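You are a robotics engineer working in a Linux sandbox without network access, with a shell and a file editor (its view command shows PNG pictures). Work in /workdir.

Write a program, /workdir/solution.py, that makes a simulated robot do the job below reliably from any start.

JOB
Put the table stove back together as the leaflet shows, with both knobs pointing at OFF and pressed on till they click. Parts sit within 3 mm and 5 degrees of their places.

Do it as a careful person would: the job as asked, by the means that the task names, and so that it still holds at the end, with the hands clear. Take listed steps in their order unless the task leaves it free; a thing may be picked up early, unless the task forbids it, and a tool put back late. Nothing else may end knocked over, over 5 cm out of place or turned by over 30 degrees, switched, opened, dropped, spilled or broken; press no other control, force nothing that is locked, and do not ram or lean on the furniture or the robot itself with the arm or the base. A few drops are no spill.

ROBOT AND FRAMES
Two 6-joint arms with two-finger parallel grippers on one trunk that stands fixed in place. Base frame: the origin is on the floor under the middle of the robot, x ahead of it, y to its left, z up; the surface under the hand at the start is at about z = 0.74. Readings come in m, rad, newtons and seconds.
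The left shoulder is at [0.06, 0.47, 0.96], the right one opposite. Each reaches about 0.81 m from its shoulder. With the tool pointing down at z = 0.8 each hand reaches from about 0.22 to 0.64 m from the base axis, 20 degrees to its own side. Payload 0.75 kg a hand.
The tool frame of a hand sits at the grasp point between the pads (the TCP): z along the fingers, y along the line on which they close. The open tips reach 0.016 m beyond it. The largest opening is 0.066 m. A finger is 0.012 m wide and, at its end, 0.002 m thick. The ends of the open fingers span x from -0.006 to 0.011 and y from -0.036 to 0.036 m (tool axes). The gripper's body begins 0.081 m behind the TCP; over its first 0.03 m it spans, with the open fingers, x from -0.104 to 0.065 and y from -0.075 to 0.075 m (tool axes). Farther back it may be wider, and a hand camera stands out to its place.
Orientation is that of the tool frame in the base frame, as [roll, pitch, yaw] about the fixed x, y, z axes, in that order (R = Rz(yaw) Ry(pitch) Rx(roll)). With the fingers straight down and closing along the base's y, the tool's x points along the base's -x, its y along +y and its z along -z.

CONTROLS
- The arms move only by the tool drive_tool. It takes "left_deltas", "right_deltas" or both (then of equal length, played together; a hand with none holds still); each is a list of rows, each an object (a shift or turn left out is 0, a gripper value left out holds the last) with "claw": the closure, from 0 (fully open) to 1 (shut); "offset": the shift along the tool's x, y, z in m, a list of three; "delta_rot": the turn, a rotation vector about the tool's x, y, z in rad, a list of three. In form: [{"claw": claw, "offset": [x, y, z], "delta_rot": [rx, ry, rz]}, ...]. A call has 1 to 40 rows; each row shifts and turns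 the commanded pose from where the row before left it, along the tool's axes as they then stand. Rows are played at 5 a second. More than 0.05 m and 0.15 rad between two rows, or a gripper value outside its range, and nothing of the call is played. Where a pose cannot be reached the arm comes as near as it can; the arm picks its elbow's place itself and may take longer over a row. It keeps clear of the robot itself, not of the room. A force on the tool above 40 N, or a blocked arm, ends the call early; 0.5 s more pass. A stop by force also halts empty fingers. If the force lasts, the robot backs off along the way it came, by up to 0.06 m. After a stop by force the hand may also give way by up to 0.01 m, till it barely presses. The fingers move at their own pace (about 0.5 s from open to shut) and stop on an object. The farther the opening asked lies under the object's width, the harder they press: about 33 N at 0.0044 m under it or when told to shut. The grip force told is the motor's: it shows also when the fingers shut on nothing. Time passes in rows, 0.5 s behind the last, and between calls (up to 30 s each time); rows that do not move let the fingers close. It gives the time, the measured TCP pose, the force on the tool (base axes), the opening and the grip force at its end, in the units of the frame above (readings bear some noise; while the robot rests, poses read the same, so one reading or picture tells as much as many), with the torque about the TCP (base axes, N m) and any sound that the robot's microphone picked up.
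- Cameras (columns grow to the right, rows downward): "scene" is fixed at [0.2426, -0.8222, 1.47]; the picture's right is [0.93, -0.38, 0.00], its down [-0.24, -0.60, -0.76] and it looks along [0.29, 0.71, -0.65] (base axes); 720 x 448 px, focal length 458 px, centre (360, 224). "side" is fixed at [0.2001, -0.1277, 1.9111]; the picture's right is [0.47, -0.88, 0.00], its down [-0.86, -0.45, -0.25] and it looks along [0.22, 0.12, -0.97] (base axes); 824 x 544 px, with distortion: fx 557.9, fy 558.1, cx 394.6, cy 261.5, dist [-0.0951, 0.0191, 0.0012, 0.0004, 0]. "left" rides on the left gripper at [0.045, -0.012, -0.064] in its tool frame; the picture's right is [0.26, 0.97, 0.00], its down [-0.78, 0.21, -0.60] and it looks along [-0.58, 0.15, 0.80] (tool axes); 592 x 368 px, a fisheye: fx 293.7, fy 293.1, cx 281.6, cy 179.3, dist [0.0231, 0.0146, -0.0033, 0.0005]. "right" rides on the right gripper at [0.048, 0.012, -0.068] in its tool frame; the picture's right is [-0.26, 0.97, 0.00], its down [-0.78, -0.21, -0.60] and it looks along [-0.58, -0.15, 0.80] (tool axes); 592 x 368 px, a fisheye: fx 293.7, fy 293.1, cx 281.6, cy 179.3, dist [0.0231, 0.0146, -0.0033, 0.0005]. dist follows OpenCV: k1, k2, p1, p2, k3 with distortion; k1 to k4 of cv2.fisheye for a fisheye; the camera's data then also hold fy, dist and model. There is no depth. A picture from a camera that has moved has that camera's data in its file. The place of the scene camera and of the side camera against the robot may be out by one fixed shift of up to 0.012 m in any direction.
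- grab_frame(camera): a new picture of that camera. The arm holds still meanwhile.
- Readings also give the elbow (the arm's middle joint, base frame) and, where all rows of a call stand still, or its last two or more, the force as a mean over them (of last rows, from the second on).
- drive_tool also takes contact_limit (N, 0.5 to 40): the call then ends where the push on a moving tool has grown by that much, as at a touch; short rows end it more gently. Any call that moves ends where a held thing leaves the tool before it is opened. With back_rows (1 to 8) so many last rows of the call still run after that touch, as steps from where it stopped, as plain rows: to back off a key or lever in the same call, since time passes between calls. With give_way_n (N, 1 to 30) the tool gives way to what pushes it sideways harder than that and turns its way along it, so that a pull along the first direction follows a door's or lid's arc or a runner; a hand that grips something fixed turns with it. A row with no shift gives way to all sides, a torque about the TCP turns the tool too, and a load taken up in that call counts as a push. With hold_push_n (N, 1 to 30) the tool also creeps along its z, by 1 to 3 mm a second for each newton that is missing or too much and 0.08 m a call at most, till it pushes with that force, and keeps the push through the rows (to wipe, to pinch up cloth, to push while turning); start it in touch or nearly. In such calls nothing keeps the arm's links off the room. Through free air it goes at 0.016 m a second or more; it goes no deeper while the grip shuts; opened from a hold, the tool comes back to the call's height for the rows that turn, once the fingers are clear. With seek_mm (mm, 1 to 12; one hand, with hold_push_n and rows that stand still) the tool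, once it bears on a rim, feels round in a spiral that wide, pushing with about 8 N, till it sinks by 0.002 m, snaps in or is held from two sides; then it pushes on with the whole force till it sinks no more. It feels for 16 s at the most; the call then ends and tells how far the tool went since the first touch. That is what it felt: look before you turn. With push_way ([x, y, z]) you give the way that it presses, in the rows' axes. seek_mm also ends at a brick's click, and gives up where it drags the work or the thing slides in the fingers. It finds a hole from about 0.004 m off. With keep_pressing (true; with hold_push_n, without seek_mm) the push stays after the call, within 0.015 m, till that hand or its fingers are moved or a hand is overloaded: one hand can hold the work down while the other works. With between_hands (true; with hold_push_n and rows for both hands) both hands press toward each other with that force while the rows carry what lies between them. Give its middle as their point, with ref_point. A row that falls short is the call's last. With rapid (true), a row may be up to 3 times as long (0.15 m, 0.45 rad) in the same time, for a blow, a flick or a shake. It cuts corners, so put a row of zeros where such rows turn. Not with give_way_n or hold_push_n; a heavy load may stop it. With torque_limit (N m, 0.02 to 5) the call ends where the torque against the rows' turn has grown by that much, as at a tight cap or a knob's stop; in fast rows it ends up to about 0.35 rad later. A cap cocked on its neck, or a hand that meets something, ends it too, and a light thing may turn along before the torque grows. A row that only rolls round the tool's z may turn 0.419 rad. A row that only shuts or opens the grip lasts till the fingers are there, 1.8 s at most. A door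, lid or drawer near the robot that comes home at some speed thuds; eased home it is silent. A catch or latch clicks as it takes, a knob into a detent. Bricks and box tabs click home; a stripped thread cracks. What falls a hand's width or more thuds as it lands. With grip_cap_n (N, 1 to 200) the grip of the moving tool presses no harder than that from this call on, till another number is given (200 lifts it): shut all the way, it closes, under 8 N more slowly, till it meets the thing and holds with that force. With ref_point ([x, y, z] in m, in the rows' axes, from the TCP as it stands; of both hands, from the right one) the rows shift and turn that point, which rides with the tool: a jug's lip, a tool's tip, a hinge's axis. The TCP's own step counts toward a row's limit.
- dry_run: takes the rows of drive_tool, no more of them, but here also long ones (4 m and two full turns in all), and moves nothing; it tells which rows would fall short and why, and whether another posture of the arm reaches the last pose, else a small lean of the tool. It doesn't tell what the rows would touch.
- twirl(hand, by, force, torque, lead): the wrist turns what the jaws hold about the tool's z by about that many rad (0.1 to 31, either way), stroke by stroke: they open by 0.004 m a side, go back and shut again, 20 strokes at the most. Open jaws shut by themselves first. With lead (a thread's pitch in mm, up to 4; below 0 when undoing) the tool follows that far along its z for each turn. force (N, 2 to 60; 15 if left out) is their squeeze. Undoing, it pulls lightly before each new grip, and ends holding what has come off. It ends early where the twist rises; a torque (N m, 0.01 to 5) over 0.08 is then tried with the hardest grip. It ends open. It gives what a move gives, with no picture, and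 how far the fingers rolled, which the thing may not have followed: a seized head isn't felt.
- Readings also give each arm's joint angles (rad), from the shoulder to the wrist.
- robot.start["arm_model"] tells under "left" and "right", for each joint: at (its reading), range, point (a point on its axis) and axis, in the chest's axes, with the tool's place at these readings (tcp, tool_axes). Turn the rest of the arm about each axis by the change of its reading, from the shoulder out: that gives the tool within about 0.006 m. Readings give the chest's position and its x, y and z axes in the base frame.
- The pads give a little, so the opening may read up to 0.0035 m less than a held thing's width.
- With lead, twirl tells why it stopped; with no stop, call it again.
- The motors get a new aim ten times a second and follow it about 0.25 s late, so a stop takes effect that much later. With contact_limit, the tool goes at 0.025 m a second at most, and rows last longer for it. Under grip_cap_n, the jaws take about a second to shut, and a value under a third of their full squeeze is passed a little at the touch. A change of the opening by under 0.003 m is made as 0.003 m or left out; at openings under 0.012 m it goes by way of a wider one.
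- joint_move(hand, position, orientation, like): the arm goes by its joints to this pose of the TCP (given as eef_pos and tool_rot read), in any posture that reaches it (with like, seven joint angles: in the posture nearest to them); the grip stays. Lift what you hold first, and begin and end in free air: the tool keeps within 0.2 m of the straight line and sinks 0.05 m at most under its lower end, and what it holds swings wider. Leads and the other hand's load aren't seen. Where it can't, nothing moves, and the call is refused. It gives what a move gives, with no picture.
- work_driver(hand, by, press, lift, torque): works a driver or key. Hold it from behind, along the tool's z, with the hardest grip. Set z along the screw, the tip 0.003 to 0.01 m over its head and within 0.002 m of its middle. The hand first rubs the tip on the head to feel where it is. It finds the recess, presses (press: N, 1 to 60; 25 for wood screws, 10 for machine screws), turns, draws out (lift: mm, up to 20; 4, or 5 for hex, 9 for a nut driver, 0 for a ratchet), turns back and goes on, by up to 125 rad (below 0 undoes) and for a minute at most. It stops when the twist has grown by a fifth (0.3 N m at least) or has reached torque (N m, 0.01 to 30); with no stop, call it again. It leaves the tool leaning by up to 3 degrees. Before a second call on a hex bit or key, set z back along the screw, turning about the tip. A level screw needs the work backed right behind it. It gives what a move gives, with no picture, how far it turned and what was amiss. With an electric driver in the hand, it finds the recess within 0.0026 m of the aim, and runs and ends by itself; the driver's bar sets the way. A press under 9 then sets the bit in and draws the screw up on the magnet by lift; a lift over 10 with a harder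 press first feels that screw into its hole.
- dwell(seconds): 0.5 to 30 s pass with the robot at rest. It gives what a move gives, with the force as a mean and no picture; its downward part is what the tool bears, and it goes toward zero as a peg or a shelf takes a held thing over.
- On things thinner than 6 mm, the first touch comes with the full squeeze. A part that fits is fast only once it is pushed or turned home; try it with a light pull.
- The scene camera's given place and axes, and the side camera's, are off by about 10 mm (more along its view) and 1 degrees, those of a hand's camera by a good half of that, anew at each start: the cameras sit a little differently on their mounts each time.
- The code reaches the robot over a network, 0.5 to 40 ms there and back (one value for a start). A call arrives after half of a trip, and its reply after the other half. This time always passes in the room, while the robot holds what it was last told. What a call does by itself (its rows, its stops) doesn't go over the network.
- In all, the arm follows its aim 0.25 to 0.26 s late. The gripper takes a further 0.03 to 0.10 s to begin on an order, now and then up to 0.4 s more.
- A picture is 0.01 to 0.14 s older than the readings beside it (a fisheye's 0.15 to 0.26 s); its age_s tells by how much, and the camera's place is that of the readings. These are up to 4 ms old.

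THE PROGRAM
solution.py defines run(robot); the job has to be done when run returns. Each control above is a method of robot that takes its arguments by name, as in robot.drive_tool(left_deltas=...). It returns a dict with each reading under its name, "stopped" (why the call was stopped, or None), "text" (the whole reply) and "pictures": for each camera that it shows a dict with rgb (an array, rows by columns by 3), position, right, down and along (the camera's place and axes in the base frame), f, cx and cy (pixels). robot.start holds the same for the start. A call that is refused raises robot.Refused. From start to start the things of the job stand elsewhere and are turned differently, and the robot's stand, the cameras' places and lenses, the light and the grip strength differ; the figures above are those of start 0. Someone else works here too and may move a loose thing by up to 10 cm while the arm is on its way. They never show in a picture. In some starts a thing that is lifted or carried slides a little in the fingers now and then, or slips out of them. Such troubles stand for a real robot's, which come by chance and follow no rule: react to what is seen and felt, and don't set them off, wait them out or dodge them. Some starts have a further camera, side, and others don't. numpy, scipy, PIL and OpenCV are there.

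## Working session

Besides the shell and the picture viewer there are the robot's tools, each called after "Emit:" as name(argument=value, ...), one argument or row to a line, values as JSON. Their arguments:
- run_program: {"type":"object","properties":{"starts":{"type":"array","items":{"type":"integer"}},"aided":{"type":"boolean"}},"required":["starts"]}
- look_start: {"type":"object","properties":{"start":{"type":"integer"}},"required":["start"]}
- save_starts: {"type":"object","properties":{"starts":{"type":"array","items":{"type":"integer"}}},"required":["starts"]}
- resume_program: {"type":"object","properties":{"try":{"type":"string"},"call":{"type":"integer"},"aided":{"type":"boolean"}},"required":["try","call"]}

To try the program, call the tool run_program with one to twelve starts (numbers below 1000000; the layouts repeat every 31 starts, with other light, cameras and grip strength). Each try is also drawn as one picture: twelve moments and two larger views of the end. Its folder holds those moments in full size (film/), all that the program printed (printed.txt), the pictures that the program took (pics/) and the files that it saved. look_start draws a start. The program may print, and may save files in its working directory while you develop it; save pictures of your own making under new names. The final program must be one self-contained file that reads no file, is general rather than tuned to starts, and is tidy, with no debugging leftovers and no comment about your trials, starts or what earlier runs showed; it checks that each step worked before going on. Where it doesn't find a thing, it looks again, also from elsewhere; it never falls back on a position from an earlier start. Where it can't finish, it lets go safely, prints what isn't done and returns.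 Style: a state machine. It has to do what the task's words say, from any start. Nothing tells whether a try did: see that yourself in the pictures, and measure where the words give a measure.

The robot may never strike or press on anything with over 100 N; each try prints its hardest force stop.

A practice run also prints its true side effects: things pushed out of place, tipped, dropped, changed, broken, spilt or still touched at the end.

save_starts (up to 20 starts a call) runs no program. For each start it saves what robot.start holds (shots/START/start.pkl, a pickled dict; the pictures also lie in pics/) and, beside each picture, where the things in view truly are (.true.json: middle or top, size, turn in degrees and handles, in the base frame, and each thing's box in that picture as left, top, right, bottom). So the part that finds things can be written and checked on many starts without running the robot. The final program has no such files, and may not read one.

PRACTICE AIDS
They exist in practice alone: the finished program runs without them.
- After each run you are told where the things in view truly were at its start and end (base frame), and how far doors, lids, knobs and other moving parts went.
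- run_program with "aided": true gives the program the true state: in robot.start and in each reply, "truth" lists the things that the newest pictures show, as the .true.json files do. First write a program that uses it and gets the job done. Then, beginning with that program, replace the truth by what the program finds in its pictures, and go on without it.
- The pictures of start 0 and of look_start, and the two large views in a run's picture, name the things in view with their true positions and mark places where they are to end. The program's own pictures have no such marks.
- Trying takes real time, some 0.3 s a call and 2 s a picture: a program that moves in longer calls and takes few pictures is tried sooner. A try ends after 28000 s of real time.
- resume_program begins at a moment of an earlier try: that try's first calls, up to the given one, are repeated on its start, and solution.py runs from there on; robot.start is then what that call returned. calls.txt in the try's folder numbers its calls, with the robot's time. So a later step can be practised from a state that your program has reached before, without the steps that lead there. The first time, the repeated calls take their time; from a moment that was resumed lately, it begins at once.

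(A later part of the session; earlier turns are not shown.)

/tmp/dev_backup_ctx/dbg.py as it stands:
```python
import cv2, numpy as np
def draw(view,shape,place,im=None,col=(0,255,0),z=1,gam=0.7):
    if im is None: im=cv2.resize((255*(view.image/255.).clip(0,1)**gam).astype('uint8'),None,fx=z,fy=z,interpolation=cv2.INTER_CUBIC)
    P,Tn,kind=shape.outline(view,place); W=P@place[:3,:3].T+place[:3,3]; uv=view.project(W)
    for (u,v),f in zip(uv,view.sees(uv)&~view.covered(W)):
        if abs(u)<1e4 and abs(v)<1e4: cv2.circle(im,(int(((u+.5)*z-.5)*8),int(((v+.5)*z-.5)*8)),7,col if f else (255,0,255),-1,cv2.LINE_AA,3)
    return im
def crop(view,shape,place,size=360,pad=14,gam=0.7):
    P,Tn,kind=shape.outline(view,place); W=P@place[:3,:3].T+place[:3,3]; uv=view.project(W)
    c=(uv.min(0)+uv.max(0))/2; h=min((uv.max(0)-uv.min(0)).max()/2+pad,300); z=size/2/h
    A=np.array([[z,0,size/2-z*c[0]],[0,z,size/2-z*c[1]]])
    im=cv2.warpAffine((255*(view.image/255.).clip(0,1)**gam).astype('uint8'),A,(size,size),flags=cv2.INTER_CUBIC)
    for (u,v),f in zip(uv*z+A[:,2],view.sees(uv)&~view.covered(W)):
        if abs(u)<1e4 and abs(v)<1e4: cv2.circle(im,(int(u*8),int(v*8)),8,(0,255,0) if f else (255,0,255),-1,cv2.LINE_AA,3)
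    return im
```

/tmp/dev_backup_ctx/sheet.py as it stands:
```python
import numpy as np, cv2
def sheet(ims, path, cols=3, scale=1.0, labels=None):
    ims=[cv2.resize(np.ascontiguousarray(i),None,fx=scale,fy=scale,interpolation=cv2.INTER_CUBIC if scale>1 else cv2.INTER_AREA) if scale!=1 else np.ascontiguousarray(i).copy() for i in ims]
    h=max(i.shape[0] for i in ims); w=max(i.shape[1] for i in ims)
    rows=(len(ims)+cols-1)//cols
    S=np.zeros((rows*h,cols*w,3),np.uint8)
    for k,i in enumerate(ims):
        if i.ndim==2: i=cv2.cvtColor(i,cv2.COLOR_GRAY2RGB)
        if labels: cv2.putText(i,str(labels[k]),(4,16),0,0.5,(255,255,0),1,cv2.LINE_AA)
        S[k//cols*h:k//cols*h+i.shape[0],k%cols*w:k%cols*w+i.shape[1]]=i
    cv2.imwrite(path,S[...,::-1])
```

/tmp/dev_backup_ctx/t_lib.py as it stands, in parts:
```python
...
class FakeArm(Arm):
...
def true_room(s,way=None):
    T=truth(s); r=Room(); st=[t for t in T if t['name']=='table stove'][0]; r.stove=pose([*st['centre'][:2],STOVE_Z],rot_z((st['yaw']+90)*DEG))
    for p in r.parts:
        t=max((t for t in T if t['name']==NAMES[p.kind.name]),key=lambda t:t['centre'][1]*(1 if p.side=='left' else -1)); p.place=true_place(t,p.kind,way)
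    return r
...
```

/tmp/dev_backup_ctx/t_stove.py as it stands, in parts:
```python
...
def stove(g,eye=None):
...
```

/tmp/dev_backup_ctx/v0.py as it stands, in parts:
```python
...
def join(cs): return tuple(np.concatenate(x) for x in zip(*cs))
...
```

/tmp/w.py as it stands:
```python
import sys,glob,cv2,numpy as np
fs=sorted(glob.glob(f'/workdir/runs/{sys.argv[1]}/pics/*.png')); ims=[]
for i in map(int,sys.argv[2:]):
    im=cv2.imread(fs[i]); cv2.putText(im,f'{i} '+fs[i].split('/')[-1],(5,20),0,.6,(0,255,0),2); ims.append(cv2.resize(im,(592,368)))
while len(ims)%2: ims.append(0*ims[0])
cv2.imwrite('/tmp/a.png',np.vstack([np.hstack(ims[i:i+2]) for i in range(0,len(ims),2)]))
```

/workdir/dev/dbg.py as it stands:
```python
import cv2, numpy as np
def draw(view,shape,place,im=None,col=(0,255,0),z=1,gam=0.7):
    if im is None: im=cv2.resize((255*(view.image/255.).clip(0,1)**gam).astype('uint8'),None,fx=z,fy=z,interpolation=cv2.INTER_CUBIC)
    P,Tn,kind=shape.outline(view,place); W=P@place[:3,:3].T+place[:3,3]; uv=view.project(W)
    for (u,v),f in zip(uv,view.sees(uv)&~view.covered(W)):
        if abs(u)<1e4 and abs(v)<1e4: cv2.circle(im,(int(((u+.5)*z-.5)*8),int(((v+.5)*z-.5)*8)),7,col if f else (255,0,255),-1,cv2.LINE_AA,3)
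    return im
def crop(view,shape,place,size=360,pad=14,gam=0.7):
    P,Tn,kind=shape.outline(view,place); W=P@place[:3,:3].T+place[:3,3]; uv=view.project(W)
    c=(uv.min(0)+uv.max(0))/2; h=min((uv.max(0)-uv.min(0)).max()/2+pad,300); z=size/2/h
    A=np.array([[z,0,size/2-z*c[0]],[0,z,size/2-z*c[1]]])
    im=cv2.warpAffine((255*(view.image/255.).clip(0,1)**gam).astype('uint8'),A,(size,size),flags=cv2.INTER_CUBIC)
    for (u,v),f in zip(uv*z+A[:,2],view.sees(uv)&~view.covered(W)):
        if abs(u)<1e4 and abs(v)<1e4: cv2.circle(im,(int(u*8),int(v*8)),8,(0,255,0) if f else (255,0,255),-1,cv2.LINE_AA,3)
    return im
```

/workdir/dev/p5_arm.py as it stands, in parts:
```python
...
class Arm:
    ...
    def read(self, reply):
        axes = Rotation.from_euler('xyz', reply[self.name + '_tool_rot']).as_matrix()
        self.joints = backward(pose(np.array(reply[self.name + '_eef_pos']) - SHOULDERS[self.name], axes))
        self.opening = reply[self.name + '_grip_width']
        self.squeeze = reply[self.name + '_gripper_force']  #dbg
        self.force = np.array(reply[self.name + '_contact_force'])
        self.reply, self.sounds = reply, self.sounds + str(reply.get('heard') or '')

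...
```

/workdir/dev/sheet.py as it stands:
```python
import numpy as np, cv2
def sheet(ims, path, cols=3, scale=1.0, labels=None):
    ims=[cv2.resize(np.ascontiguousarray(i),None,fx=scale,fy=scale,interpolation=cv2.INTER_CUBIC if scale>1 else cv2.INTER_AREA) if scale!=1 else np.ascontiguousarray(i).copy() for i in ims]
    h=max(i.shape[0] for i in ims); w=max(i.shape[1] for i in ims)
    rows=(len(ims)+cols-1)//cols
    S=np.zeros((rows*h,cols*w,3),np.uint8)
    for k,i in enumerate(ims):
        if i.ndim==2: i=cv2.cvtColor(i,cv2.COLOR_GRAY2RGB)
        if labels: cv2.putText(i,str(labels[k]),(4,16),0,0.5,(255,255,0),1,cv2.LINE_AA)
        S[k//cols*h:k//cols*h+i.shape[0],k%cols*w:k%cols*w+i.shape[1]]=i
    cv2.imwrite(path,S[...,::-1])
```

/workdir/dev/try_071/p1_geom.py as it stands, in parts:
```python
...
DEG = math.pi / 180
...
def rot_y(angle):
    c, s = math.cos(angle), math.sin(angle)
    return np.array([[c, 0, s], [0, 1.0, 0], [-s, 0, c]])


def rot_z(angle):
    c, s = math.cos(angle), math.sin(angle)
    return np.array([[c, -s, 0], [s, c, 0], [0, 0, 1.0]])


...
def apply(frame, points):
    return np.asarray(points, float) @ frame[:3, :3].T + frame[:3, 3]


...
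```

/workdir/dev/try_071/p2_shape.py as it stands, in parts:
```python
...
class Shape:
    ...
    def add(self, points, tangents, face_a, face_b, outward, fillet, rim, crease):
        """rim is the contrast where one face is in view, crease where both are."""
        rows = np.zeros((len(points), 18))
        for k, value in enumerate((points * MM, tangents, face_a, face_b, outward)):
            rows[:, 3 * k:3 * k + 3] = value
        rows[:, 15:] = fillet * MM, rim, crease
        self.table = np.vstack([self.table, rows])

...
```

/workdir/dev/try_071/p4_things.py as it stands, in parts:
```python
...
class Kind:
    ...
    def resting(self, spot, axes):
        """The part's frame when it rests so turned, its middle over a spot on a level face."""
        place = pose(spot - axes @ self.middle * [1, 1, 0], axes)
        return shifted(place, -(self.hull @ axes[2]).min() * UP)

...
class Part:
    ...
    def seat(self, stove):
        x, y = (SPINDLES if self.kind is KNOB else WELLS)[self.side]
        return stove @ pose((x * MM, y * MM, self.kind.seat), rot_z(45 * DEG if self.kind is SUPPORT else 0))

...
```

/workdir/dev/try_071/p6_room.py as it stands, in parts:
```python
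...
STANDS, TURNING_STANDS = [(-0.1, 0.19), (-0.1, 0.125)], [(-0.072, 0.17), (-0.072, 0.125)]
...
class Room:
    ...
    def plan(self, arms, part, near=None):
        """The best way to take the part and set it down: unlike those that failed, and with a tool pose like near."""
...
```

View /workdir/runs/071_start196/film.png

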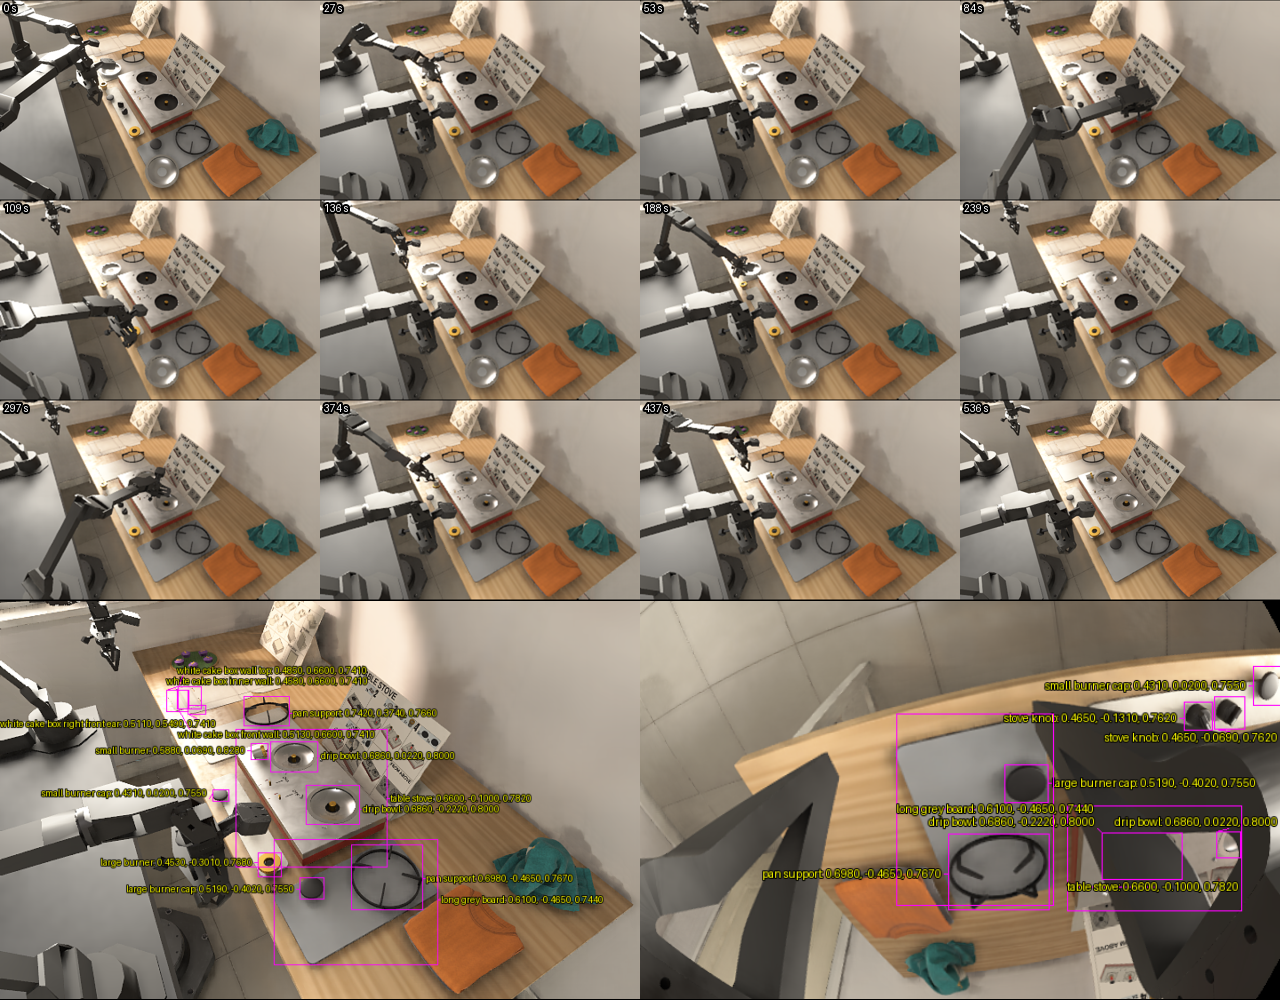

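```bash
cd /workdir; export OMP_NUM_THREADS=1; python /tmp/w.py 071_start196 36 37 38 39 40 41 42 52; sed -n '245,298p' runs/071_start196/calls.txt | awk '{printf "%s:%s:%s ", $1,$2,substr($4,1,2)}'
```

```text
245:414.7:dr 246:416.5:dr 247:418.2:dr 248:419.1:dr 249:420.2:dw 250:420.2:gr 251:424.2:dr 252:431.1:dr 253:432.0:dr 254:433.0:dw 255:433.1:gr 256:437.4:dr 257:438.3:dr 258:439.3:dw 259:439.4:gr 260:447.3:dr 261:451.6:dr 262:452.5:dr 263:453.5:dw 264:453.6:gr 265:457.9:dr 266:458.8:dr 267:459.8:dw 268:459.9:gr 269:468.0:dr 270:472.3:dr 271:473.2:dr 272:474.2:dw 273:474.3:gr 274:478.6:dr 275:479.5:dr 276:480.6:dw 277:480.6:gr 278:488.8:dr 279:493.0:dr 280:494.0:dr 281:495.0:dw 282:495.0:gr 283:499.3:dr 284:500.2:dr 285:501.3:dw 286:501.3:gr 287:508.8:dr 288:513.0:dr 289:514.0:dr 290:515.0:dw 291:515.0:gr 292:519.4:dr 293:520.3:dr 294:521.3:dw 295:521.3:gr 296:533.7:dr 297:534.6:dr 298:535.5:dr 
```

View /tmp/a.png

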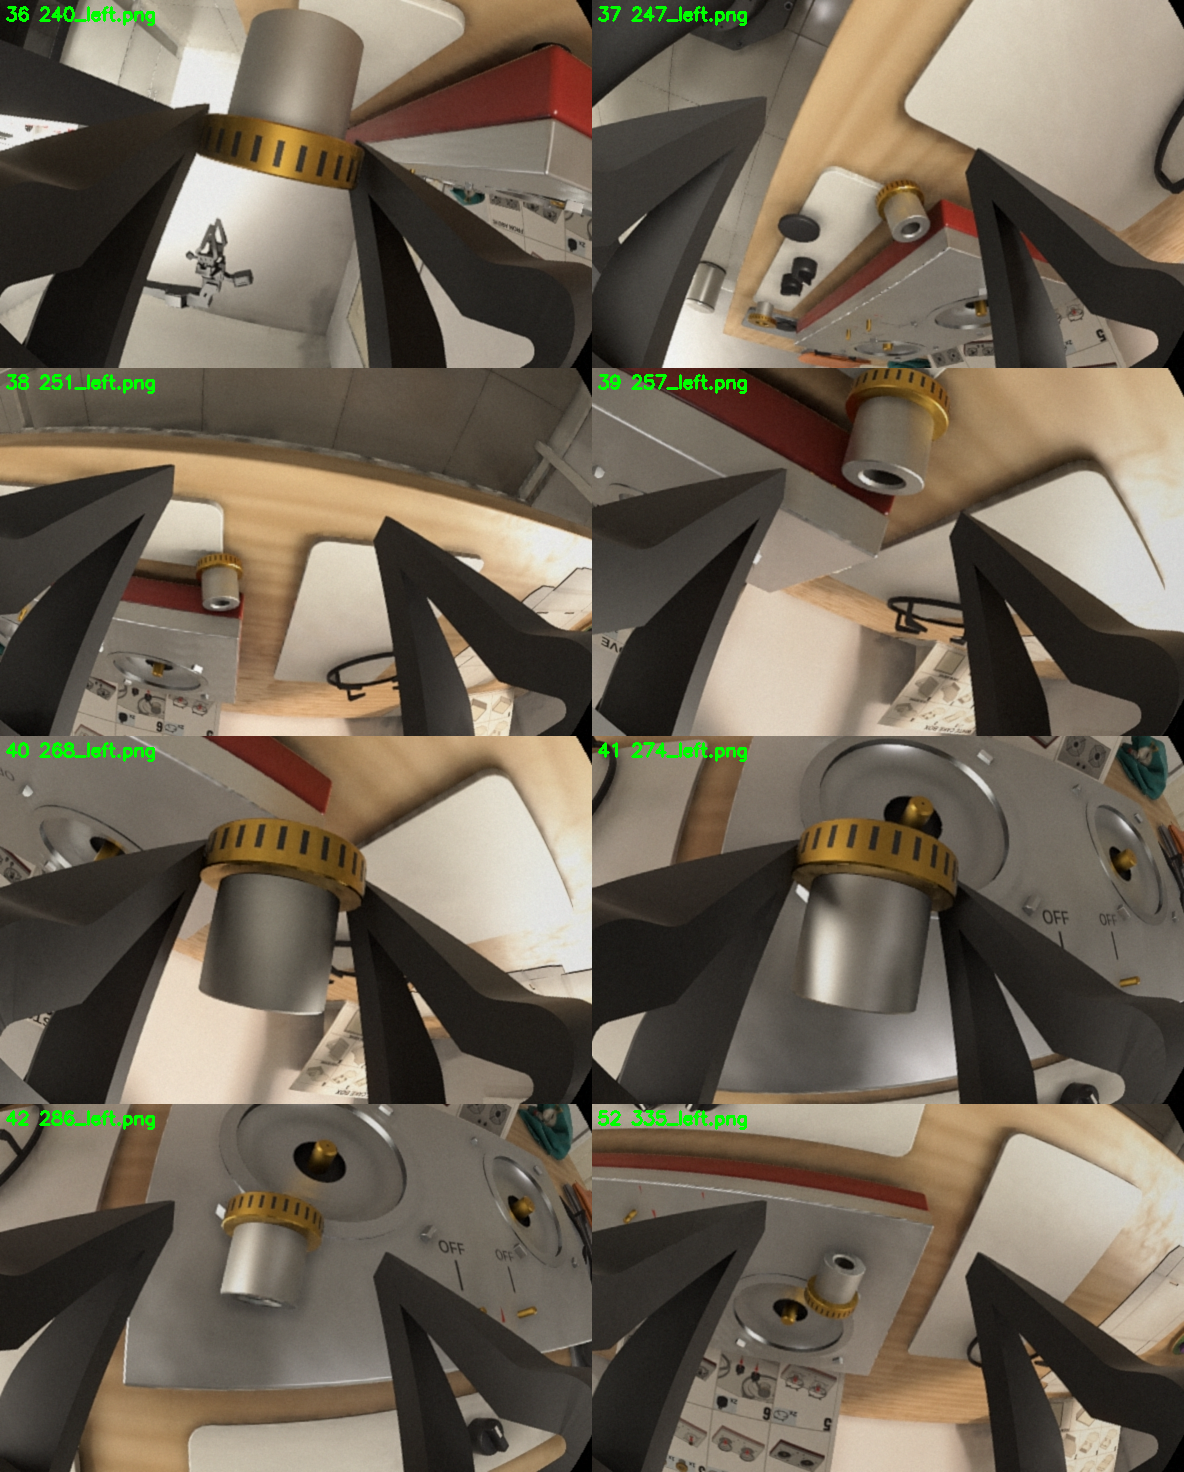

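```bash
cd /workdir; cat dev/p6_room.py
```

```text
# ---------------------------------------------------------------------------
# The room: what stands where, and ways for the hands that keep clear of it
# ---------------------------------------------------------------------------

BODY_POINTS = np.array([(x, y, z) for z in (-81, -111) for x in np.linspace(-104, 65, 8)
                        for y in np.linspace(-75, 75, 7) if z == -81 or abs(y) == 75 or x in (-104, 65)]
                       + [(x, y, z) for x, z in ((38, -72), (58, -57)) for y in (-25, 0, 25)]
                       + [(45 * math.cos(k), 45 * math.sin(k), z) for z in (-155, -200) for k in range(6)]) * MM
GAZE_START, GAZE = np.array([0.0475, 0, -0.0675]), unit(np.array([-0.5, 0, 0.87]))
BACK = pose([0, 0, -0.022])
SHUT_TIPS = np.concatenate([finger_corners(0, side, np.arange(16, 0, -0.25) * MM).reshape(-1, 3) for side in (1, -1)])
# Ways through the air, low ones first: the least height, and the wrist's reach halfway (None: by the hand's home)
WAYS = [*itertools.product((0, 0.85, 0.86, 0.875, 0.89, 0.905, 0.92, 0.96, 1.0), (0.7, 0.53, 0.45)),
        (0.92, None), (1.0, None), (1.05, None)]
# Free spots on the left half of the stove: to stand a lying part up, and to turn an upturned one over
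STANDS, TURNING_STANDS = [(-0.1, 0.19), (-0.1, 0.125)], [(-0.072, 0.17), (-0.072, 0.125)]


def finger_points(opening):
    depths = np.array([16, 10, 3, -5, -14, -24, -36, -50, -64]) * MM
    return np.concatenate([finger_corners(opening, side, depths).reshape(-1, 3) for side in (1, -1)])


def hand_points(opening):
    return np.vstack([BODY_POINTS, finger_points(opening)])


def carried(tools, points):
    """The points as each of the tool poses carries them."""
    return points @ tools[..., :3, :3].swapaxes(-1, -2) + tools[..., None, :3, 3]


def distance_to(frame, points, low, high, radius=None):
    """How far the points are from a box, or from a cylinder between two heights; below 0 inside it."""
    local = apply(inverse(frame), points)
    if radius is None:
        beyond = np.maximum(np.array(low) - local, local - np.array(high))
    else:
        beyond = np.stack([np.hypot(local[..., 0], local[..., 1]) - radius,
                           np.maximum(low - local[..., 2], local[..., 2] - high)], -1)
    return np.linalg.norm(np.maximum(beyond, 0), axis=-1) + np.minimum(beyond.max(-1), 0)


def room_in_bowl(points):
    """How far points in a seated bowl's frame are from its floor, its wall and the jet in its middle."""
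    (floor, narrow), (height, wide), _ = BOWL_WALL
    slope = math.atan2(height - floor, wide - narrow)
    above, out = points[..., 2] - floor, np.hypot(points[..., 0], points[..., 1])
    return np.min([above, above * math.cos(slope) - (out - narrow) * math.sin(slope), out - 0.01], 0)


def shortage(value, wanted, least):
    """A cost: 0 from the wanted value on, 1 at the least that will do, and very high below that."""
    share = np.maximum(wanted - value, 0) / (wanted - least)
    return share ** 2 + 100 * np.maximum(share - 1, 0)


def pokes(arm, point):
    """Tool poses that bring the lowest corner of the shut fingers to the point."""
    x, y, _ = point - SHOULDERS[arm.name]
    tools = np.array([pose(axes=tool_axes(math.atan2(y, x) + heading, lean))
                      for heading in span(45 * DEG, 15 * DEG) for lean in np.arange(0, 56, 5) * DEG])
    tips = carried(tools, SHUT_TIPS)
    tools[:, :3, 3] = point - tips[range(len(tools)), tips[..., 2].argmin(1)]
    return tools


def driven_to(tools, seat, way):
    """How far along the way, from its seat, the shut fingers inside a bowl make it stand at least."""
    points = carried(tools, SHUT_TIPS) - seat[:3, 3]
    radii = np.interp(points[..., 2], *BOWL_WALL.T, right=1)
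    return (points @ way - np.sqrt(np.maximum(radii ** 2 - (points @ np.cross(UP, way)) ** 2, 0))).max(-1)


class Plan:
    """The arm for a part, its tool in the part's frame, and that frame where it is taken and where it goes."""

    def __init__(self, cost, arm, kind, grasp, start, goal, final):
        self.cost, self.arm = cost, arm
        self.take, self.hold, self.give = kind.takes[grasp], kind.holds[grasp], kind.gives[grasp]
        self.start, self.goal, self.final = start, goal, final
        self.mouth = STOVE_Z + kind.mouth if final else goal[2, 3]


class Room:
    def __init__(self):
        self.stove, self.stove_known = pose([0.58, 0, STOVE_Z]), False
        self.parts = parts_in_order()

    def move_stove(self, stove):
        """The stove stands elsewhere now, and the parts in their seats with it."""
        for part in self.parts:
            if part.seated:
                part.place = stove @ inverse(self.stove) @ part.place
        self.stove = stove

    def gaps(self, points, ignored=None, into_wells=False):
        """How far sets of points stay from the stove, its leaflet, the robot's deck and the parts."""
        half = apply(inverse(self.stove), points)
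        half[..., 1] = abs(half[..., 1])
        from_well = half - np.array([*WELLS['left'], 0]) * MM
        hollow = room_in_bowl(from_well - BOWL.seat * UP) if into_wells else -math.inf
        gaps = [np.maximum(distance_to(self.stove, points, (-0.131, -0.236, -0.1), (0.131, 0.236, 0)), hollow),
                distance_to(self.stove, points, (0.16, -0.23, -0.1), (0.5, 0.23, 0.2)),
                distance_to(pose(np.array([*LUG, 0]) * MM), abs(from_well), 0, 0.007, 0.008),
                distance_to(pose(np.array([*SPINDLES['left'], 0]) * MM), half, 0, 0.016, 0.004),
                distance_to(pose(), points, (-1, -1, 0), (0.18, 1, 0.835))]
        for part in self.parts:
            if part.place is not None and part is not ignored:
                gap = distance_to(part.place, points, 0, part.kind.height, part.kind.radius)
                gaps.append(np.maximum(gap, hollow) if part.kind is BOWL and part.seated else gap)
        return np.min([gap.min(-1) for gap in gaps], 0)

    def clearance(self, points, ignored=None):
        """The same with the boards, and with what may lie on the table beyond them."""
        beyond = abs(apply(inverse(self.stove), points)[..., 1]) - 0.52
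        floor = BOARD_Z + np.clip(beyond, 0, 0.045)
        return np.minimum(self.gaps(points, ignored), (points[..., 2] - floor).min(-1))

    def gaze(self, arm, aim, heading, lean, distance):
        """A safe pose near the wished one from which the hand's camera looks at the aim."""
        turns, leans = span(60 * DEG, 15 * DEG), np.arange(-10, 61, 5) * DEG
        wishes = np.array(list(itertools.product(turns, leans, (0, 0.03, 0.07))))
        tools = np.array([pose(aim, tool_axes(heading + turn, tilt)) @ pose(-GAZE_START - (distance + farther) * GAZE)
                          for turn, tilt, farther in wishes])
        costs = (abs(wishes - [0, lean, 0]) @ [1, 2, 5] + 3 * shortage(arm.freedom(tools), 0.25, 0.03)
                 + 3 * shortage(self.clearance(carried(tools, hand_points(FULL_OPENING))), 0.045, 0.025))
        return tools[costs.argmin()] if costs.min() < 8 else None

    def route(self, arm, target, load):
        """The joint angles to pass on the first of the ways to the target that keeps hand and load clear."""
        points = np.vstack([hand_points(arm.opening), load])
        ends = np.array([arm.tool, target])
        at_ends = self.clearance(carried(ends, points))
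        best, most = None, 0.002
        for height, reach in WAYS:
            first, last = (arm.drawn_in(shifted(end, max(height - end[2, 3], 0) * UP), max(norm(arm.wrist(end)), 0.595))
                           for end in ends)
            halfway = arm.tool_at(arm.joints_for(np.array([first, last])).mean(0))
            if reach is None:
                middle = [arm.home]
            else:
                middle = [arm.drawn_in(halfway, reach)] if norm(arm.wrist(halfway)) > reach else []
            stops = np.clip(arm.joints_for(np.array([first, *middle, last, target])), JOINT_LOW, JOINT_HIGH)
            tools = np.array([arm.tool_at(a + share * (b - a)) for a, b in zip([arm.joints, *stops], stops)
                              for share in np.linspace(0, 1, 2 + int(abs(b - a).max() / 0.04))])
            from_ends = np.linalg.norm(tools[:, None, :3, 3] - ends[:, :3, 3], axis=2)
            unavoidable = (at_ends - 0.003 + 0.25 * from_ends).min(1)
            rooms = self.clearance(carried(tools, points))
            room = rooms[rooms < unavoidable].min(initial=0.02)
            if room >= 0.02:
                return stops
            if room > most:
                best, most = stops, room + 0.002
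        return best

    def hand_cost(self, arm, tools, part):
        """How awkward the tool poses are for the arm, and how near its body comes to things."""
        joints = arm.joints_for(tools)
        return (shortage(arm.freedom(tools), 0.4, 0.0) + shortage(arm.freedom(tools @ BACK), 0.3, 0.0)
                + shortage(arm.freedom(pose(0.025 * UP) @ tools), 0.1, 0.0)
                + 0.1 * abs(joints[..., 3]) + 0.04 * abs(joints[..., 5])
                + shortage(self.clearance(carried(tools, BODY_POINTS), part), 0.03, 0.002))

    def take_cost(self, arm, part, starts):
        """The cost of each grasp on the part, for each of the frames by which it may be taken."""
        kind = part.kind
        tools = starts @ kind.takes[:, None]
        fingers = carried(tools, finger_points(kind.opening))
        floor = apply(part.place, kind.hull)[:, 2].min()
        return (self.hand_cost(arm, tools, part) + shortage(self.gaps(fingers, part, True), 0.012, -0.002)
                + shortage(fingers[..., 2].min(-1) - floor, 0.002, -0.001) + 2 * starts[:, 2, 1] ** 2)

    def way_out(self, part):
        """The first shift of a part in hand: up, and, where it has fallen into a bowl, from under the burner's head."""
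        for burner in self.parts:
            if burner.seated and burner.kind.family == 'burner' and part.kind is not SUPPORT:
                apart = (apply(part.place, part.kind.middle) - burner.place[:3, 3]) * [1, 1, 0]
                under = burner.kind.radius + part.kind.radius + 0.003 - norm(apart)
                if 0 < under < 0.02:
                    return 0.012 * UP + under * unit(apart)
        return 0.012 * UP

    def push(self, arm, part, offset):
        """The way in which to push a bowl that is so far off its seat, and the tool's pose at the end of the push."""
        seat, pushes = part.seat(self.stove), []
        for turn in span(45 * DEG, 15 * DEG):
            way = rot_z(turn) @ unit(-offset)
            tools = pokes(arm, seat[:3, 3] + 0.055 * way + 0.014 * UP)
            tools[:, :3, 3] -= driven_to(tools, seat, way)[:, None] * way
            costs = (self.hand_cost(arm, tools, part) + shortage(arm.freedom(pose(-0.012 * way) @ tools), 0.1, 0.0)
                     + 4 * turn ** 2 + 700 * abs(driven_to(pose(0.001 * UP) @ tools, seat, way)))
            pushes.append((costs.min(), way, tools[costs.argmin()]))
        cost, way, tool = min(pushes, key=lambda push: push[0])
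        note(f'  push cost {cost:.1f} lean {tilt_of(-tool)/DEG:.0f} way', way[:2] * 10)  #dbg
        return (way, tool) if cost < 8 else None

    def goals(self, part):
        """The frames in which the part may be set down, with their costs: its seat, or a free spot on the stove."""
        seats = part.seat(self.stove) @ (TURNS_BETWEEN_LUGS if part.kind is BOWL else part.kind.turns)
        goals = [(seats, 0, True)]
        if part.kind in BURNERS.values():
            goals += [(seats @ pose(rise * UP), 100 * rise, True) for rise in (0.009, 0.017)]
        if part.kind in CAPS.values():
            goals += [(seats @ pose(tilt * part.kind.radius * UP, rot_y(-tilt)), 15 * tilt, True)
                      for tilt in (5 * DEG, 10 * DEG)]
        if tilt_of(part.start()) > (38 if part.kind in CAPS.values() else 120) * DEG:
            goals = self.stands(part, TURNING_STANDS, [math.pi], 4)
            for tilt in part.kind.righted:
                goals += self.stands(part, TURNING_STANDS, [tilt, -tilt], tilt)
        elif tilt_of(part.start()) > 35 * DEG:
            goals += self.stands(part, STANDS, [0], 0.5)
        return goals

    def stands(self, part, spots, tilts, cost):
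        """The free spots on the part's side of the stove as goals, at which it is tilted in one of these ways."""
        kind, goals = part.kind, []
        for x, y in spots:
            stand = self.stove @ pose([x, y if part.side == 'left' else -y, 0])
            if self.gaps(apply(stand, kind.hull) + 0.03 * UP, part) > 0.02:
                frames = [stand @ ALL_TURNS @ kind.resting(np.zeros(3), rot_y(tilt)) for tilt in tilts]
                goals.append((np.concatenate(frames), cost + 3 * (0.19 - y), False))
        return goals

    def plan(self, arms, part, near=None):
        """The best way to take the part and set it down: unlike those that failed, and with a tool pose like near."""
        kind, plans = part.kind, []
        starts = part.start() @ kind.turns

        def unlike(tool):
            return np.linalg.norm((starts @ kind.takes[:, None] - tool)[..., :3, :3], axis=(2, 3))

        liking = (sum(np.maximum(1 - unlike(tool), 0) for _, tool in part.failures[-3:])
                  + (0 if near is None else 0.3 * unlike(near)))
        for arm in arms:
            takes = self.take_cost(arm, part, starts) + (0 if arm.name == part.side else 0.3)
            for goals, extra, final in self.goals(part) if takes.min() < 5 else ():
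                gives = self.hand_cost(arm, goals @ kind.gives[:, None], part)
                costs = takes + (kind.costs * (1 if final else 0.3) + gives.min(1) + extra)[:, None]
                costs = np.where(costs < 13, costs + liking, math.inf)
                k, turn = np.unravel_index(costs.argmin(), costs.shape)
                plans.append(Plan(costs[k, turn], arm, kind, k, starts[turn], goals[gives[k].argmin()], final))
        return min((plan for plan in plans if plan.cost < math.inf), key=lambda plan: plan.cost, default=None)
```

```bash
cd /workdir; export OMP_NUM_THREADS=1; ls runs/071_start200/pics/*.png | awk -F/ '{printf "%d:%s ", NR-1, $4}' | cut -d' ' -f29-80; python /tmp/w.py 071_start200 30 31 32 33 34 35; sed -n '/^class Kind/,/^def parts_in_order/p' dev/p4_things.py
```

```text
28:157_left.png 29:165_right.png 30:178_right.png 31:186_right.png 32:190_right.png 33:196_right.png 34:200_right.png 35:205_right.png 36:209_right.png 37:213_right.png 38:218_right.png 39:222_right.png 40:230_left.png 41:234_left.png 42:238_left.png 43:242_left.png 44:247_left.png 45:251_left.png 46:255_left.png 47:263_right.png 48:267_right.png 49:273_right.png 50:277_right.png 51:281_right.png 52:287_right.png 53:292_right.png 54:296_right.png 55:302_right.png 56:306_right.png 57:310_right.png 58:314_right.png 59:330_right.png 60:334_right.png 61:340_right.png 62:344_right.png 63:348_right.png 64:354_right.png 65:359_right.png 66:363_right.png 67:368_right.png 68:373_right.png 69:377_right.png 70:390_right.png 71:395_right.png 72:400_right.png 73:404_right.png 74:418_right.png 75:422_right.png 76:427_right.png 77:431_right.png 78:435_right.png 
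class Kind:
    """What is known of a kind of part (sizes in mm).

    profile: the radii and heights of its hull. tilts: the ways in which it rests, in degrees.
    repeat: the turn about its axis that leaves it the same, 0 where it is round.
    widths: the openings at which it is held. opening: the opening with which the hand goes over it.
    mouth, seat: the heights of its foot over the stove where it first meets it and where it is home.
    righted: the tilts at which it may be let go, to fall upright or at least on its side."""

    def __init__(self, name, shape, profile, tilts, repeat, grasps, widths, opening, mouth, seat, righted=()):
        self.name, self.family, self.shape, self.profile = name, name.split()[-1], shape, np.array(profile) * MM
        self.radius, self.height = self.profile.max(0)
        self.hull = np.array([rot_z(k * math.pi / 6) @ [r, 0, z] for r, z in self.profile for k in range(12)])
        self.middle = self.height / 2 * UP
        self.tilts, self.repeat = np.array(tilts) * DEG, repeat * DEG
        self.turns = ALL_TURNS[::repeat // 10 or 1]
        self.takes, self.holds, self.gives, self.costs = (np.array(column) for column in zip(*grasps))
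        self.widths, self.opening = np.array(widths) * MM, opening * MM
        self.mouth, self.seat, self.righted = mouth * MM, seat * MM, np.array(righted) * DEG

    def resting(self, spot, axes):
        """The part's frame when it rests so turned, its middle over a spot on a level face."""
        place = pose(spot - axes @ self.middle * [1, 1, 0], axes)
        return shifted(place, -(self.hull @ axes[2]).min() * UP)

    def postures(self, spot, slants=None):
        """The part over a spot, at each of the slants (a heading and a tilt) or else in all the ways that it rests."""
        slants = slants or [(heading, tilt) for tilt in self.tilts
                            for heading in np.arange(0, 360, 20 if 0 < tilt < 3 else 360) * DEG]
        yaws = np.arange(0, self.repeat, 15 * DEG) if self.repeat else [0]
        return [self.resting(spot, rot_z(way) @ rot_y(tilt) @ rot_z(yaw)) for way, tilt in slants for yaw in yaws]


def burner_kind(size, radius):
    lying = math.atan2(30, radius - 17) / DEG
    return Kind(size + ' burner', burner_shape(radius), [(17, 0), (radius, 30), (radius, 41)],
                (0, 16, lying - 14, lying, 180), 0, leaning_grasps(90, lambda lean: (0, 0, 35.5)) + upturned_grasps(41),
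                (2 * radius - 4, 2 * radius + 1.5), 2 * radius + 8, 2.5, -23, (lying,))


def cap_kind(size, radius):
    return Kind(size + ' cap', cap_shape(radius), [(12, 0), (radius, 6.5), (radius, 14)],
                (0, math.atan2(6.5, radius - 11) / DEG), 0,
                leaning_grasps(65, lambda lean: (0, 0, 7 + 4 * math.cos(lean) + 5 * math.sin(lean)), least=-60)
                + upturned_grasps(14), (2 * radius - 4, 2 * radius + 1.5), min(2 * radius + 10, 66), 17.8, 11,
                (55, 65, 72))


BOWL = Kind('drip bowl', bowl_shape(), [(45, 0), (75, 16.6), (75, 18.6)], (0,), 0,
            bowl_grasps(), (0.6, 15), 22, 10, -16.6)
BURNERS = {'left': burner_kind('small', 23), 'right': burner_kind('large', 29)}
CAPS = {'left': cap_kind('small', 23), 'right': cap_kind('large', 29)}
CAP_OVER = pose([0, 0, 0.0205], rot_y(math.pi))
SUPPORT = Kind('pan support', support_shape(), [(87, 0), (87, 38)], (0,), 90,
               leaning_grasps(60, lambda lean: (-48, 0, 33)), (2.5, 7), 26, 8, 0)
KNOB = Kind('knob', knob_shape(), [(17, 0), (17, 29)], (0,), 360,
            leaning_grasps(45, lambda lean: (0, 0, 22.3 + 4 * math.cos(lean) + 5 * math.sin(lean)), (0, math.pi)),
            (6, 11), 26, 16, 1.5)


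class Part:
    """A part, the side on which it belongs, and its place in the room (None while that is unknown)."""

    def __init__(self, kind, side):
        self.kind, self.side = kind, side
        self.place, self.score, self.last_seen = None, 0, None
        self.seated, self.clicked, self.centred = False, False, kind is not BOWL
        self.tries, self.failures, self.pushes = 0, [], []

    def __str__(self):
        return f'{self.side} {self.kind.name}'

    def start(self):
        """The part's frame for a grasp: level if it is nearly so, and, if it is round, with a level y axis."""
        axes = self.place[:3, :3]
        tilted = norm(axes[:2, 2]) > math.sin(7 * DEG)
        if self.kind.radius < 0.04 and not tilted:
            axes = swing(axes[:, 2], np.sign(axes[2, 2]) * UP) @ axes
        if not self.kind.repeat:
            axes = swing(UP, axes[:, 2]) @ rot_z(math.atan2(axes[1, 2], axes[0, 2]) if tilted else 0)
        top = self.kind.height * UP
        return pose(apply(self.place, top) - axes @ top, axes)

    def seat(self, stove):
        x, y = (SPINDLES if self.kind is KNOB else WELLS)[self.side]
        return stove @ pose((x * MM, y * MM, self.kind.seat), rot_z(45 * DEG if self.kind is SUPPORT else 0))

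    def sits(self, stove, slack=0.0045):
        """Whether the part, as last seen, is in its seat."""
        if self.place is None:
            return False
        seen = inverse(self.seat(stove)) @ self.place
        off = apply(seen, self.kind.height * UP) - self.kind.height * UP
        turned = abs(wrap(yaw_of(seen), self.kind.repeat)) if self.kind.repeat else 0
        return (norm(off[:2]) < slack and abs(off[2]) < 0.0048 and turned < 4.5 * DEG
                and tilt_of(seen) < (2.5 if self.kind.radius > 0.04 else 8) * DEG)

    def judge(self, stove):
        """Settles whether the part is seated. A pan support that is slightly off may be standing on a lug."""
        slack = 0.0023 if self.kind is SUPPORT and self.tries < 3 else 0.0045
        self.seated = self.sits(stove, slack) and (self.clicked or self.kind is not KNOB)


def parts_in_order():
```

View /tmp/a.png

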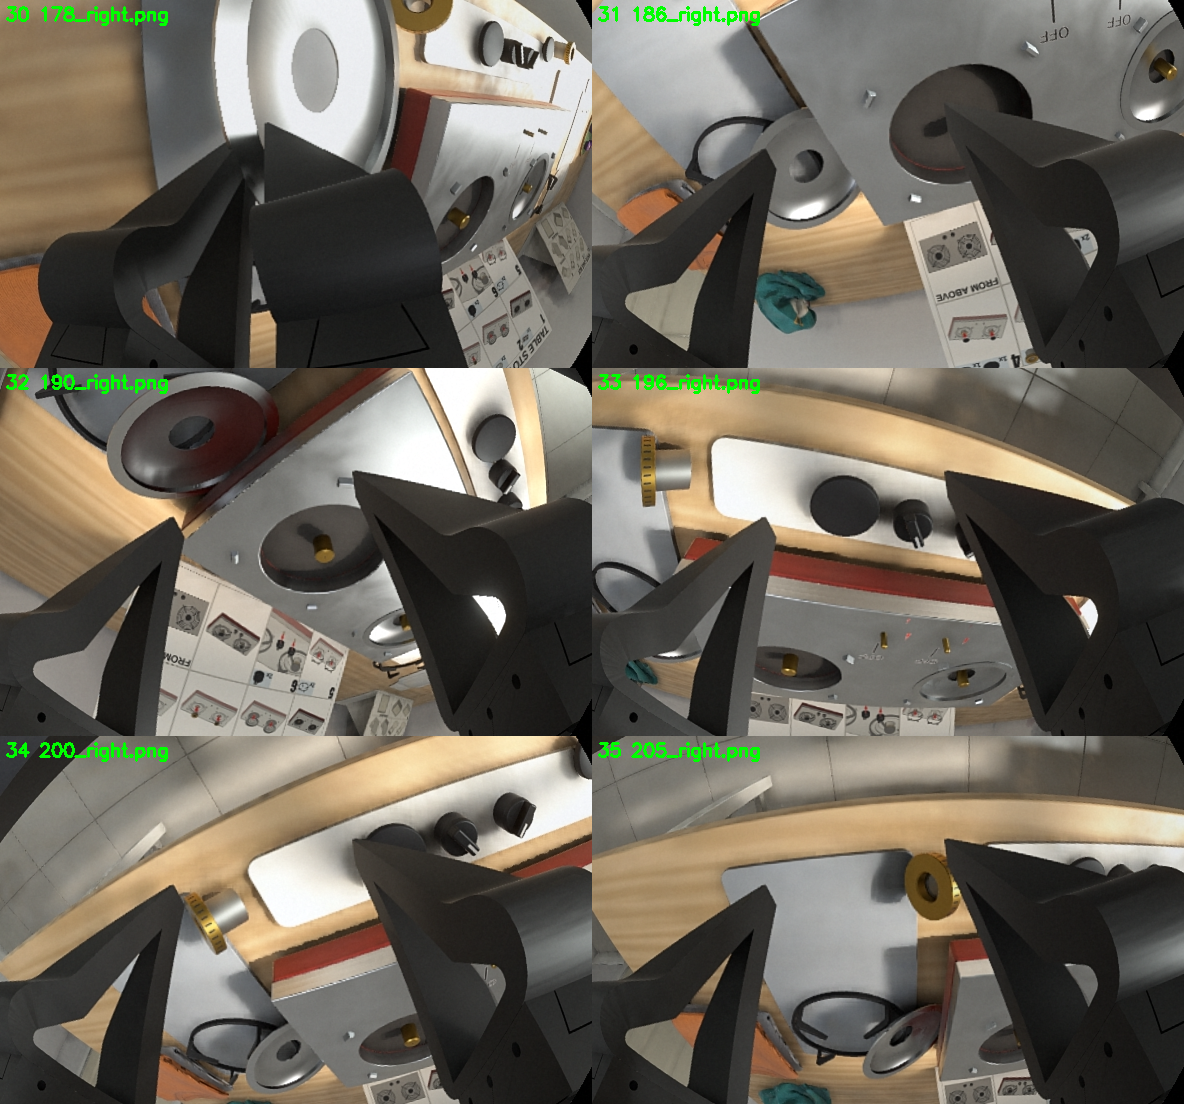

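```bash
cd /workdir/dev; cp try_071/solution.py /workdir/solution.py; cat t_lib.py | head -30; sed -n '/^ALL_TURNS/,/^class Kind/p' p4_things.py
```

```text
import sys,pickle,time,os
for f in ('p1_geom','p2_shape','p3_view','p4_things','p5_arm','p6_room','p7_find'): exec(open(f'/workdir/dev/{f}.py').read())
sys.path.insert(0,'/workdir'); sys.path.insert(0,'/workdir/dev'); os.chdir('/workdir')
from summ2 import truth
from sheet import sheet
from dbg import draw,crop
np.set_printoptions(suppress=True,precision=1,linewidth=170)
NAMES={'drip bowl':'drip bowl','small burner':'small burner','large burner':'large burner','small cap':'small burner cap','large cap':'large burner cap','pan support':'pan support','knob':'stove knob'}
def survey(s):
    d=pickle.load(open(f'runs/011_start{s}/survey.pkl','rb')); views=[]
    for n in ('left','right'):
        a=Arm.__new__(Arm); a.name=n; e,a.mount,a.told_mount=d['arms'][n]; a.set_errors(e)
        for p,o in d['raw'][n][6:]: a.opening=o; views.append(a.view_of({'pictures':{n:p}}))
    return views,d['stove']
class FakeArm(Arm):
    def __init__(s,n,e=None):
        s.name=n; s.set_errors(np.zeros(17) if e is None else e); s.home=pose([0.3,SHOULDERS[n][1],1.03],tool_axes(0)); s.joints=s.joints_for(s.home); s.opening=.066
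def true_place(t,kind,way=None):
    yaw=(t['yaw']+90)*DEG; ax=rot_z(yaw)
    if t['tilt']: ax=rot_z(yaw if way is None else way)@rot_y(t['tilt']*DEG)@(rot_z(yaw-way) if way is not None else np.eye(3))
    return pose(np.array(t['centre'])-ax@kind.middle,ax)
def true_room(s,way=None):
    T=truth(s); r=Room(); st=[t for t in T if t['name']=='table stove'][0]; r.stove=pose([*st['centre'][:2],STOVE_Z],rot_z((st['yaw']+90)*DEG))
    for p in r.parts:
        t=max((t for t in T if t['name']==NAMES[p.kind.name]),key=lambda t:t['centre'][1]*(1 if p.side=='left' else -1)); p.place=true_place(t,p.kind,way)
    return r
def lean_of(T): return math.acos(-T[2,2])/DEG
import glob
KINDS={k.name:k for k in (BOWL,*BURNERS.values(),*CAPS.values(),SUPPORT,KNOB)}
def load(run):
ALL_TURNS = np.array([pose(axes=rot_z(k * DEG)) for k in range(0, 360, 10)])
TURNS_BETWEEN_LUGS = np.array([pose(axes=rot_z(k * DEG)) for k in range(0, 360, 10) if abs(k % 90 - 45) > 10])


def tool_axes(heading, lean=0.0, roll=0.0):
    """Fingers down, leaning toward the heading, with the camera under the leaning hand."""
    return rot_z(heading) @ rot_y(-lean) @ rot_x(roll) @ np.diag([-1.0, 1.0, -1.0])


def grasp_at(point, heading, lean, roll=0.0):
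    """The tool's pose with its pads at the point."""
    axes = tool_axes(heading, lean, roll)
    return pose(np.array(point) * MM - axes @ PAD, axes)


def leaning_grasps(most, point_at, headings=(0,), least=0):
    """Grasps (the tool as the part is taken, carried and set down, and a cost) that lean more and more."""
    grasps = []
    for heading, lean in itertools.product(headings, np.arange(least, most + 1, 5) * DEG):
        grasp = grasp_at(point_at(abs(lean)), heading, lean)
        grasps.append((grasp, grasp, grasp, 0.3 * abs(lean) + 0.6 * lean ** 2 + 5 * (lean < 0)))
    return grasps


def upturned_grasps(height):
    """Grasps on the rim of a part that lies upside down, with the camera under the leaning hand or over it."""
    grasps = []
    for lean in span(60 * DEG, 5 * DEG):
        point = 0, 0, 1 + 4 * math.cos(lean) + 5 * abs(math.sin(lean))
        grasp = pose([0, 0, height * MM], rot_y(math.pi)) @ grasp_at(point, 0, lean)
        grasps.append((grasp, grasp, grasp, 0.6 * lean ** 2))
    return grasps


def bowl_grasps():
    """One finger deep inside the wall and one under the flange: the bowl hangs between three points."""
    grasps = []
    for side, take, give in itertools.product((1, -1), (25, 30), (30, 35, 40)):
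        stages = ((-60 - 0.04 * take, 9.1 + 0.1 * take, take), (-59.7, 13.4, 52.5), (-61, 13.5, give))
        tools = [grasp_at((0, y, z), (1 - side) * math.pi / 2, 0, side * roll * DEG) for y, z, roll in stages]
        grasps.append((*tools, 0.02 * (take - 25) + 0.02 * abs(give - 35)))
    return grasps


class Kind:
```

```bash
cd /workdir/dev; export OMP_NUM_THREADS=1; cat > t_onward.py <<'E'
exec(open('/workdir/dev/t_lib.py').read())
def note(*a,**k): pass
arms=[FakeArm('left'),FakeArm('right')]
seen=set()
for s in range(31):
    r=true_room(s); key=tuple(np.round(r.stove[:2,3],2))
    if key in seen: continue
    seen.add(key)
    for p in r.parts[:2]: p.place,p.seated=p.seat(r.stove),True
    for p in r.parts[2:4]:
        old=p.place; k=p.kind; sg=1 if p.side=='left' else -1
        for x,y in TURNING_STANDS[:1]:
            o=[]; t0=time.time()
            for h in range(0,360,30):
                p.place=k.resting(apply(r.stove,[x,sg*y,0]),rot_z(sg*h*DEG)@rot_y(k.righted[0]))
                pl=r.plan(arms,p); o.append('  - ' if pl is None else f'{pl.cost:4.1f}')
            print(s,np.array(key)*100,p.side[0],y,' '.join(o),f'{(time.time()-t0)/12:.2f}s')
        p.place=old
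E
python t_onward.py
```

```text
Still running in the background as job /tmp/bash_jobs.1000/64d1d095c852 (pid 19707).
```

```bash
cat /tmp/bash_jobs.1000/64d1d095c852/stdout; ps aux --sort=-%cpu | head -4 | cut -c1-150
```

```text
USER       PID %CPU %MEM    VSZ   RSS TTY      STAT START   TIME COMMAND
root     11626  0.7  0.0      0     0 ?        I    02:57   2:36 [kdamond.0]
```

```bash
cat /tmp/bash_jobs.1000/64d1d095c852/stdout; ps aux --sort=-%cpu | head -2 | cut -c1-100
```

```text
USER       PID %CPU %MEM    VSZ   RSS TTY      STAT START   TIME COMMAND
```

```bash
kill -INT 19710; sleep 2; cat /tmp/bash_jobs.1000/64d1d095c852/stdout; tail -5 /tmp/bash_jobs.1000/64d1d095c852/stderr
```

```text
0 [51.  0.] l 0.17  1.0  0.8  0.5  0.4  0.4  0.6  0.4  0.4  0.8  1.0  1.1  1.1 3.50s
0 [51.  0.] r 0.17  0.9  0.5  0.3  0.3  0.4  0.5  0.3  0.3  0.4  0.7  0.9  0.9 3.44s
1 [56.  0.] l 0.17  1.2  1.1  0.5  0.5  0.5  0.7  0.5  0.5  0.7  1.1  1.2  1.2 2.38s
1 [56.  0.] r 0.17  1.0  0.8  0.4  0.4  0.5  0.9  0.4  0.4  0.5  1.0  1.1  1.0 2.65s
2 [61. -5.] l 0.17  1.5  1.4  1.1  0.7  0.8  1.0  0.8  0.8  1.3  1.5  1.5  1.5 3.42s
2 [61. -5.] r 0.17  1.1  1.1  0.5  0.5  0.5  0.9  0.5  0.5  0.5  1.0  1.1  1.1 2.32s
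4 [55. -8.] l 0.17  1.4  1.2  0.7  0.6  0.8  0.8  0.6  0.6  1.2  1.3  1.4  1.4 3.67s
4 [55. -8.] r 0.17  0.9  0.5  0.3  0.3  0.3  0.8  0.3  0.3  0.4  0.5  0.8  0.9 2.29s
6 [51.  2.] l 0.17  1.0  0.8  0.5  0.3  0.4  0.6  0.4  0.4  0.8  1.0  1.0  1.0 3.00s
6 [51.  2.] r 0.17  0.9  0.5  0.3  0.3  0.4  0.5  0.3  0.3  0.4  0.8  0.9  0.9 3.48s
10 [ 66. -10.] l 0.17  3.2  2.3  2.0  1.0  0.8  1.1  0.8  1.4  2.1  2.5  5.9   -  3.33s
10 [ 66. -10.] r 0.17  1.2  1.2  0.9  0.6  0.6  0.7  0.6  0.6  0.6  1.1  1.2  1.2 2.14s
15 [61.  5.] l 0.17  1.2  1.2  0.7  0.5  0.5  0.9  0.5  0.5  0.7  1.1  1.2  1.2 2.18s
15 [61.  5.] r 0.17  1.3  1.3  1.0  0.7  0.7  1.0  0.7  0.8  1.2  1.3  1.3  1.3 3.17s
16 [51.  6.] l 0.17  0.9  0.8  0.5  0.3  0.4  0.9  0.4  0.4  0.8  0.9  0.9  0.9 2.24s
16 [51.  6.] r 0.17  1.0  0.6  0.3  0.4  0.6  0.6  0.4  0.3  0.6  1.0  1.1  1.1 3.71s
17 [56. -5.] l 0.17  1.3  1.1  0.6  0.5  0.6  0.8  0.5  0.5  1.0  1.2  1.3  1.3 3.63s
17 [56. -5.] r 0.17  1.0  0.6  0.3  0.3  0.3  1.0  0.3  0.3  0.4  0.7  1.0  0.9 2.38s
20 [ 56. -10.] l 0.17  1.5  1.3  0.9  0.7  0.8  0.8  0.8  0.8  1.3  1.4  1.5  1.6 3.64s
20 [ 56. -10.] r 0.17  0.9  0.6  0.3  0.3  0.4  0.7  0.3  0.3  0.4  0.5  0.8  0.9 2.30s
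22 [51. 10.] l 0.17  0.9  0.8  0.5  0.3  0.4  1.2  0.5  0.4  0.8  0.8  0.9  0.9 2.36s
22 [51. 10.] r 0.17  1.1  0.8  0.5  0.5  0.7  0.6  0.5  0.5  0.9  1.0  1.1  1.1 3.69s
23 [56.  5.] l 0.17  1.1  1.0  0.5  0.3  0.4  1.0  0.4  0.4  0.8  1.0  1.1  1.1 2.34s
23 [56.  5.] r 0.17  1.1  1.0  0.5  0.5  0.6  0.7  0.5  0.5  0.7  1.1  1.2  1.1 3.69s
24 [51. -5.] l 0.17  1.1  0.9  0.5  0.4  0.4  0.5  0.4  0.4  0.8  1.1  1.2  1.2 3.51s
  File "<string>", line 112, in gaps
  File "<string>", line 43, in distance_to
    return umr_maximum(a, axis, None, out, keepdims, initial, where)
KeyboardInterrupt
```

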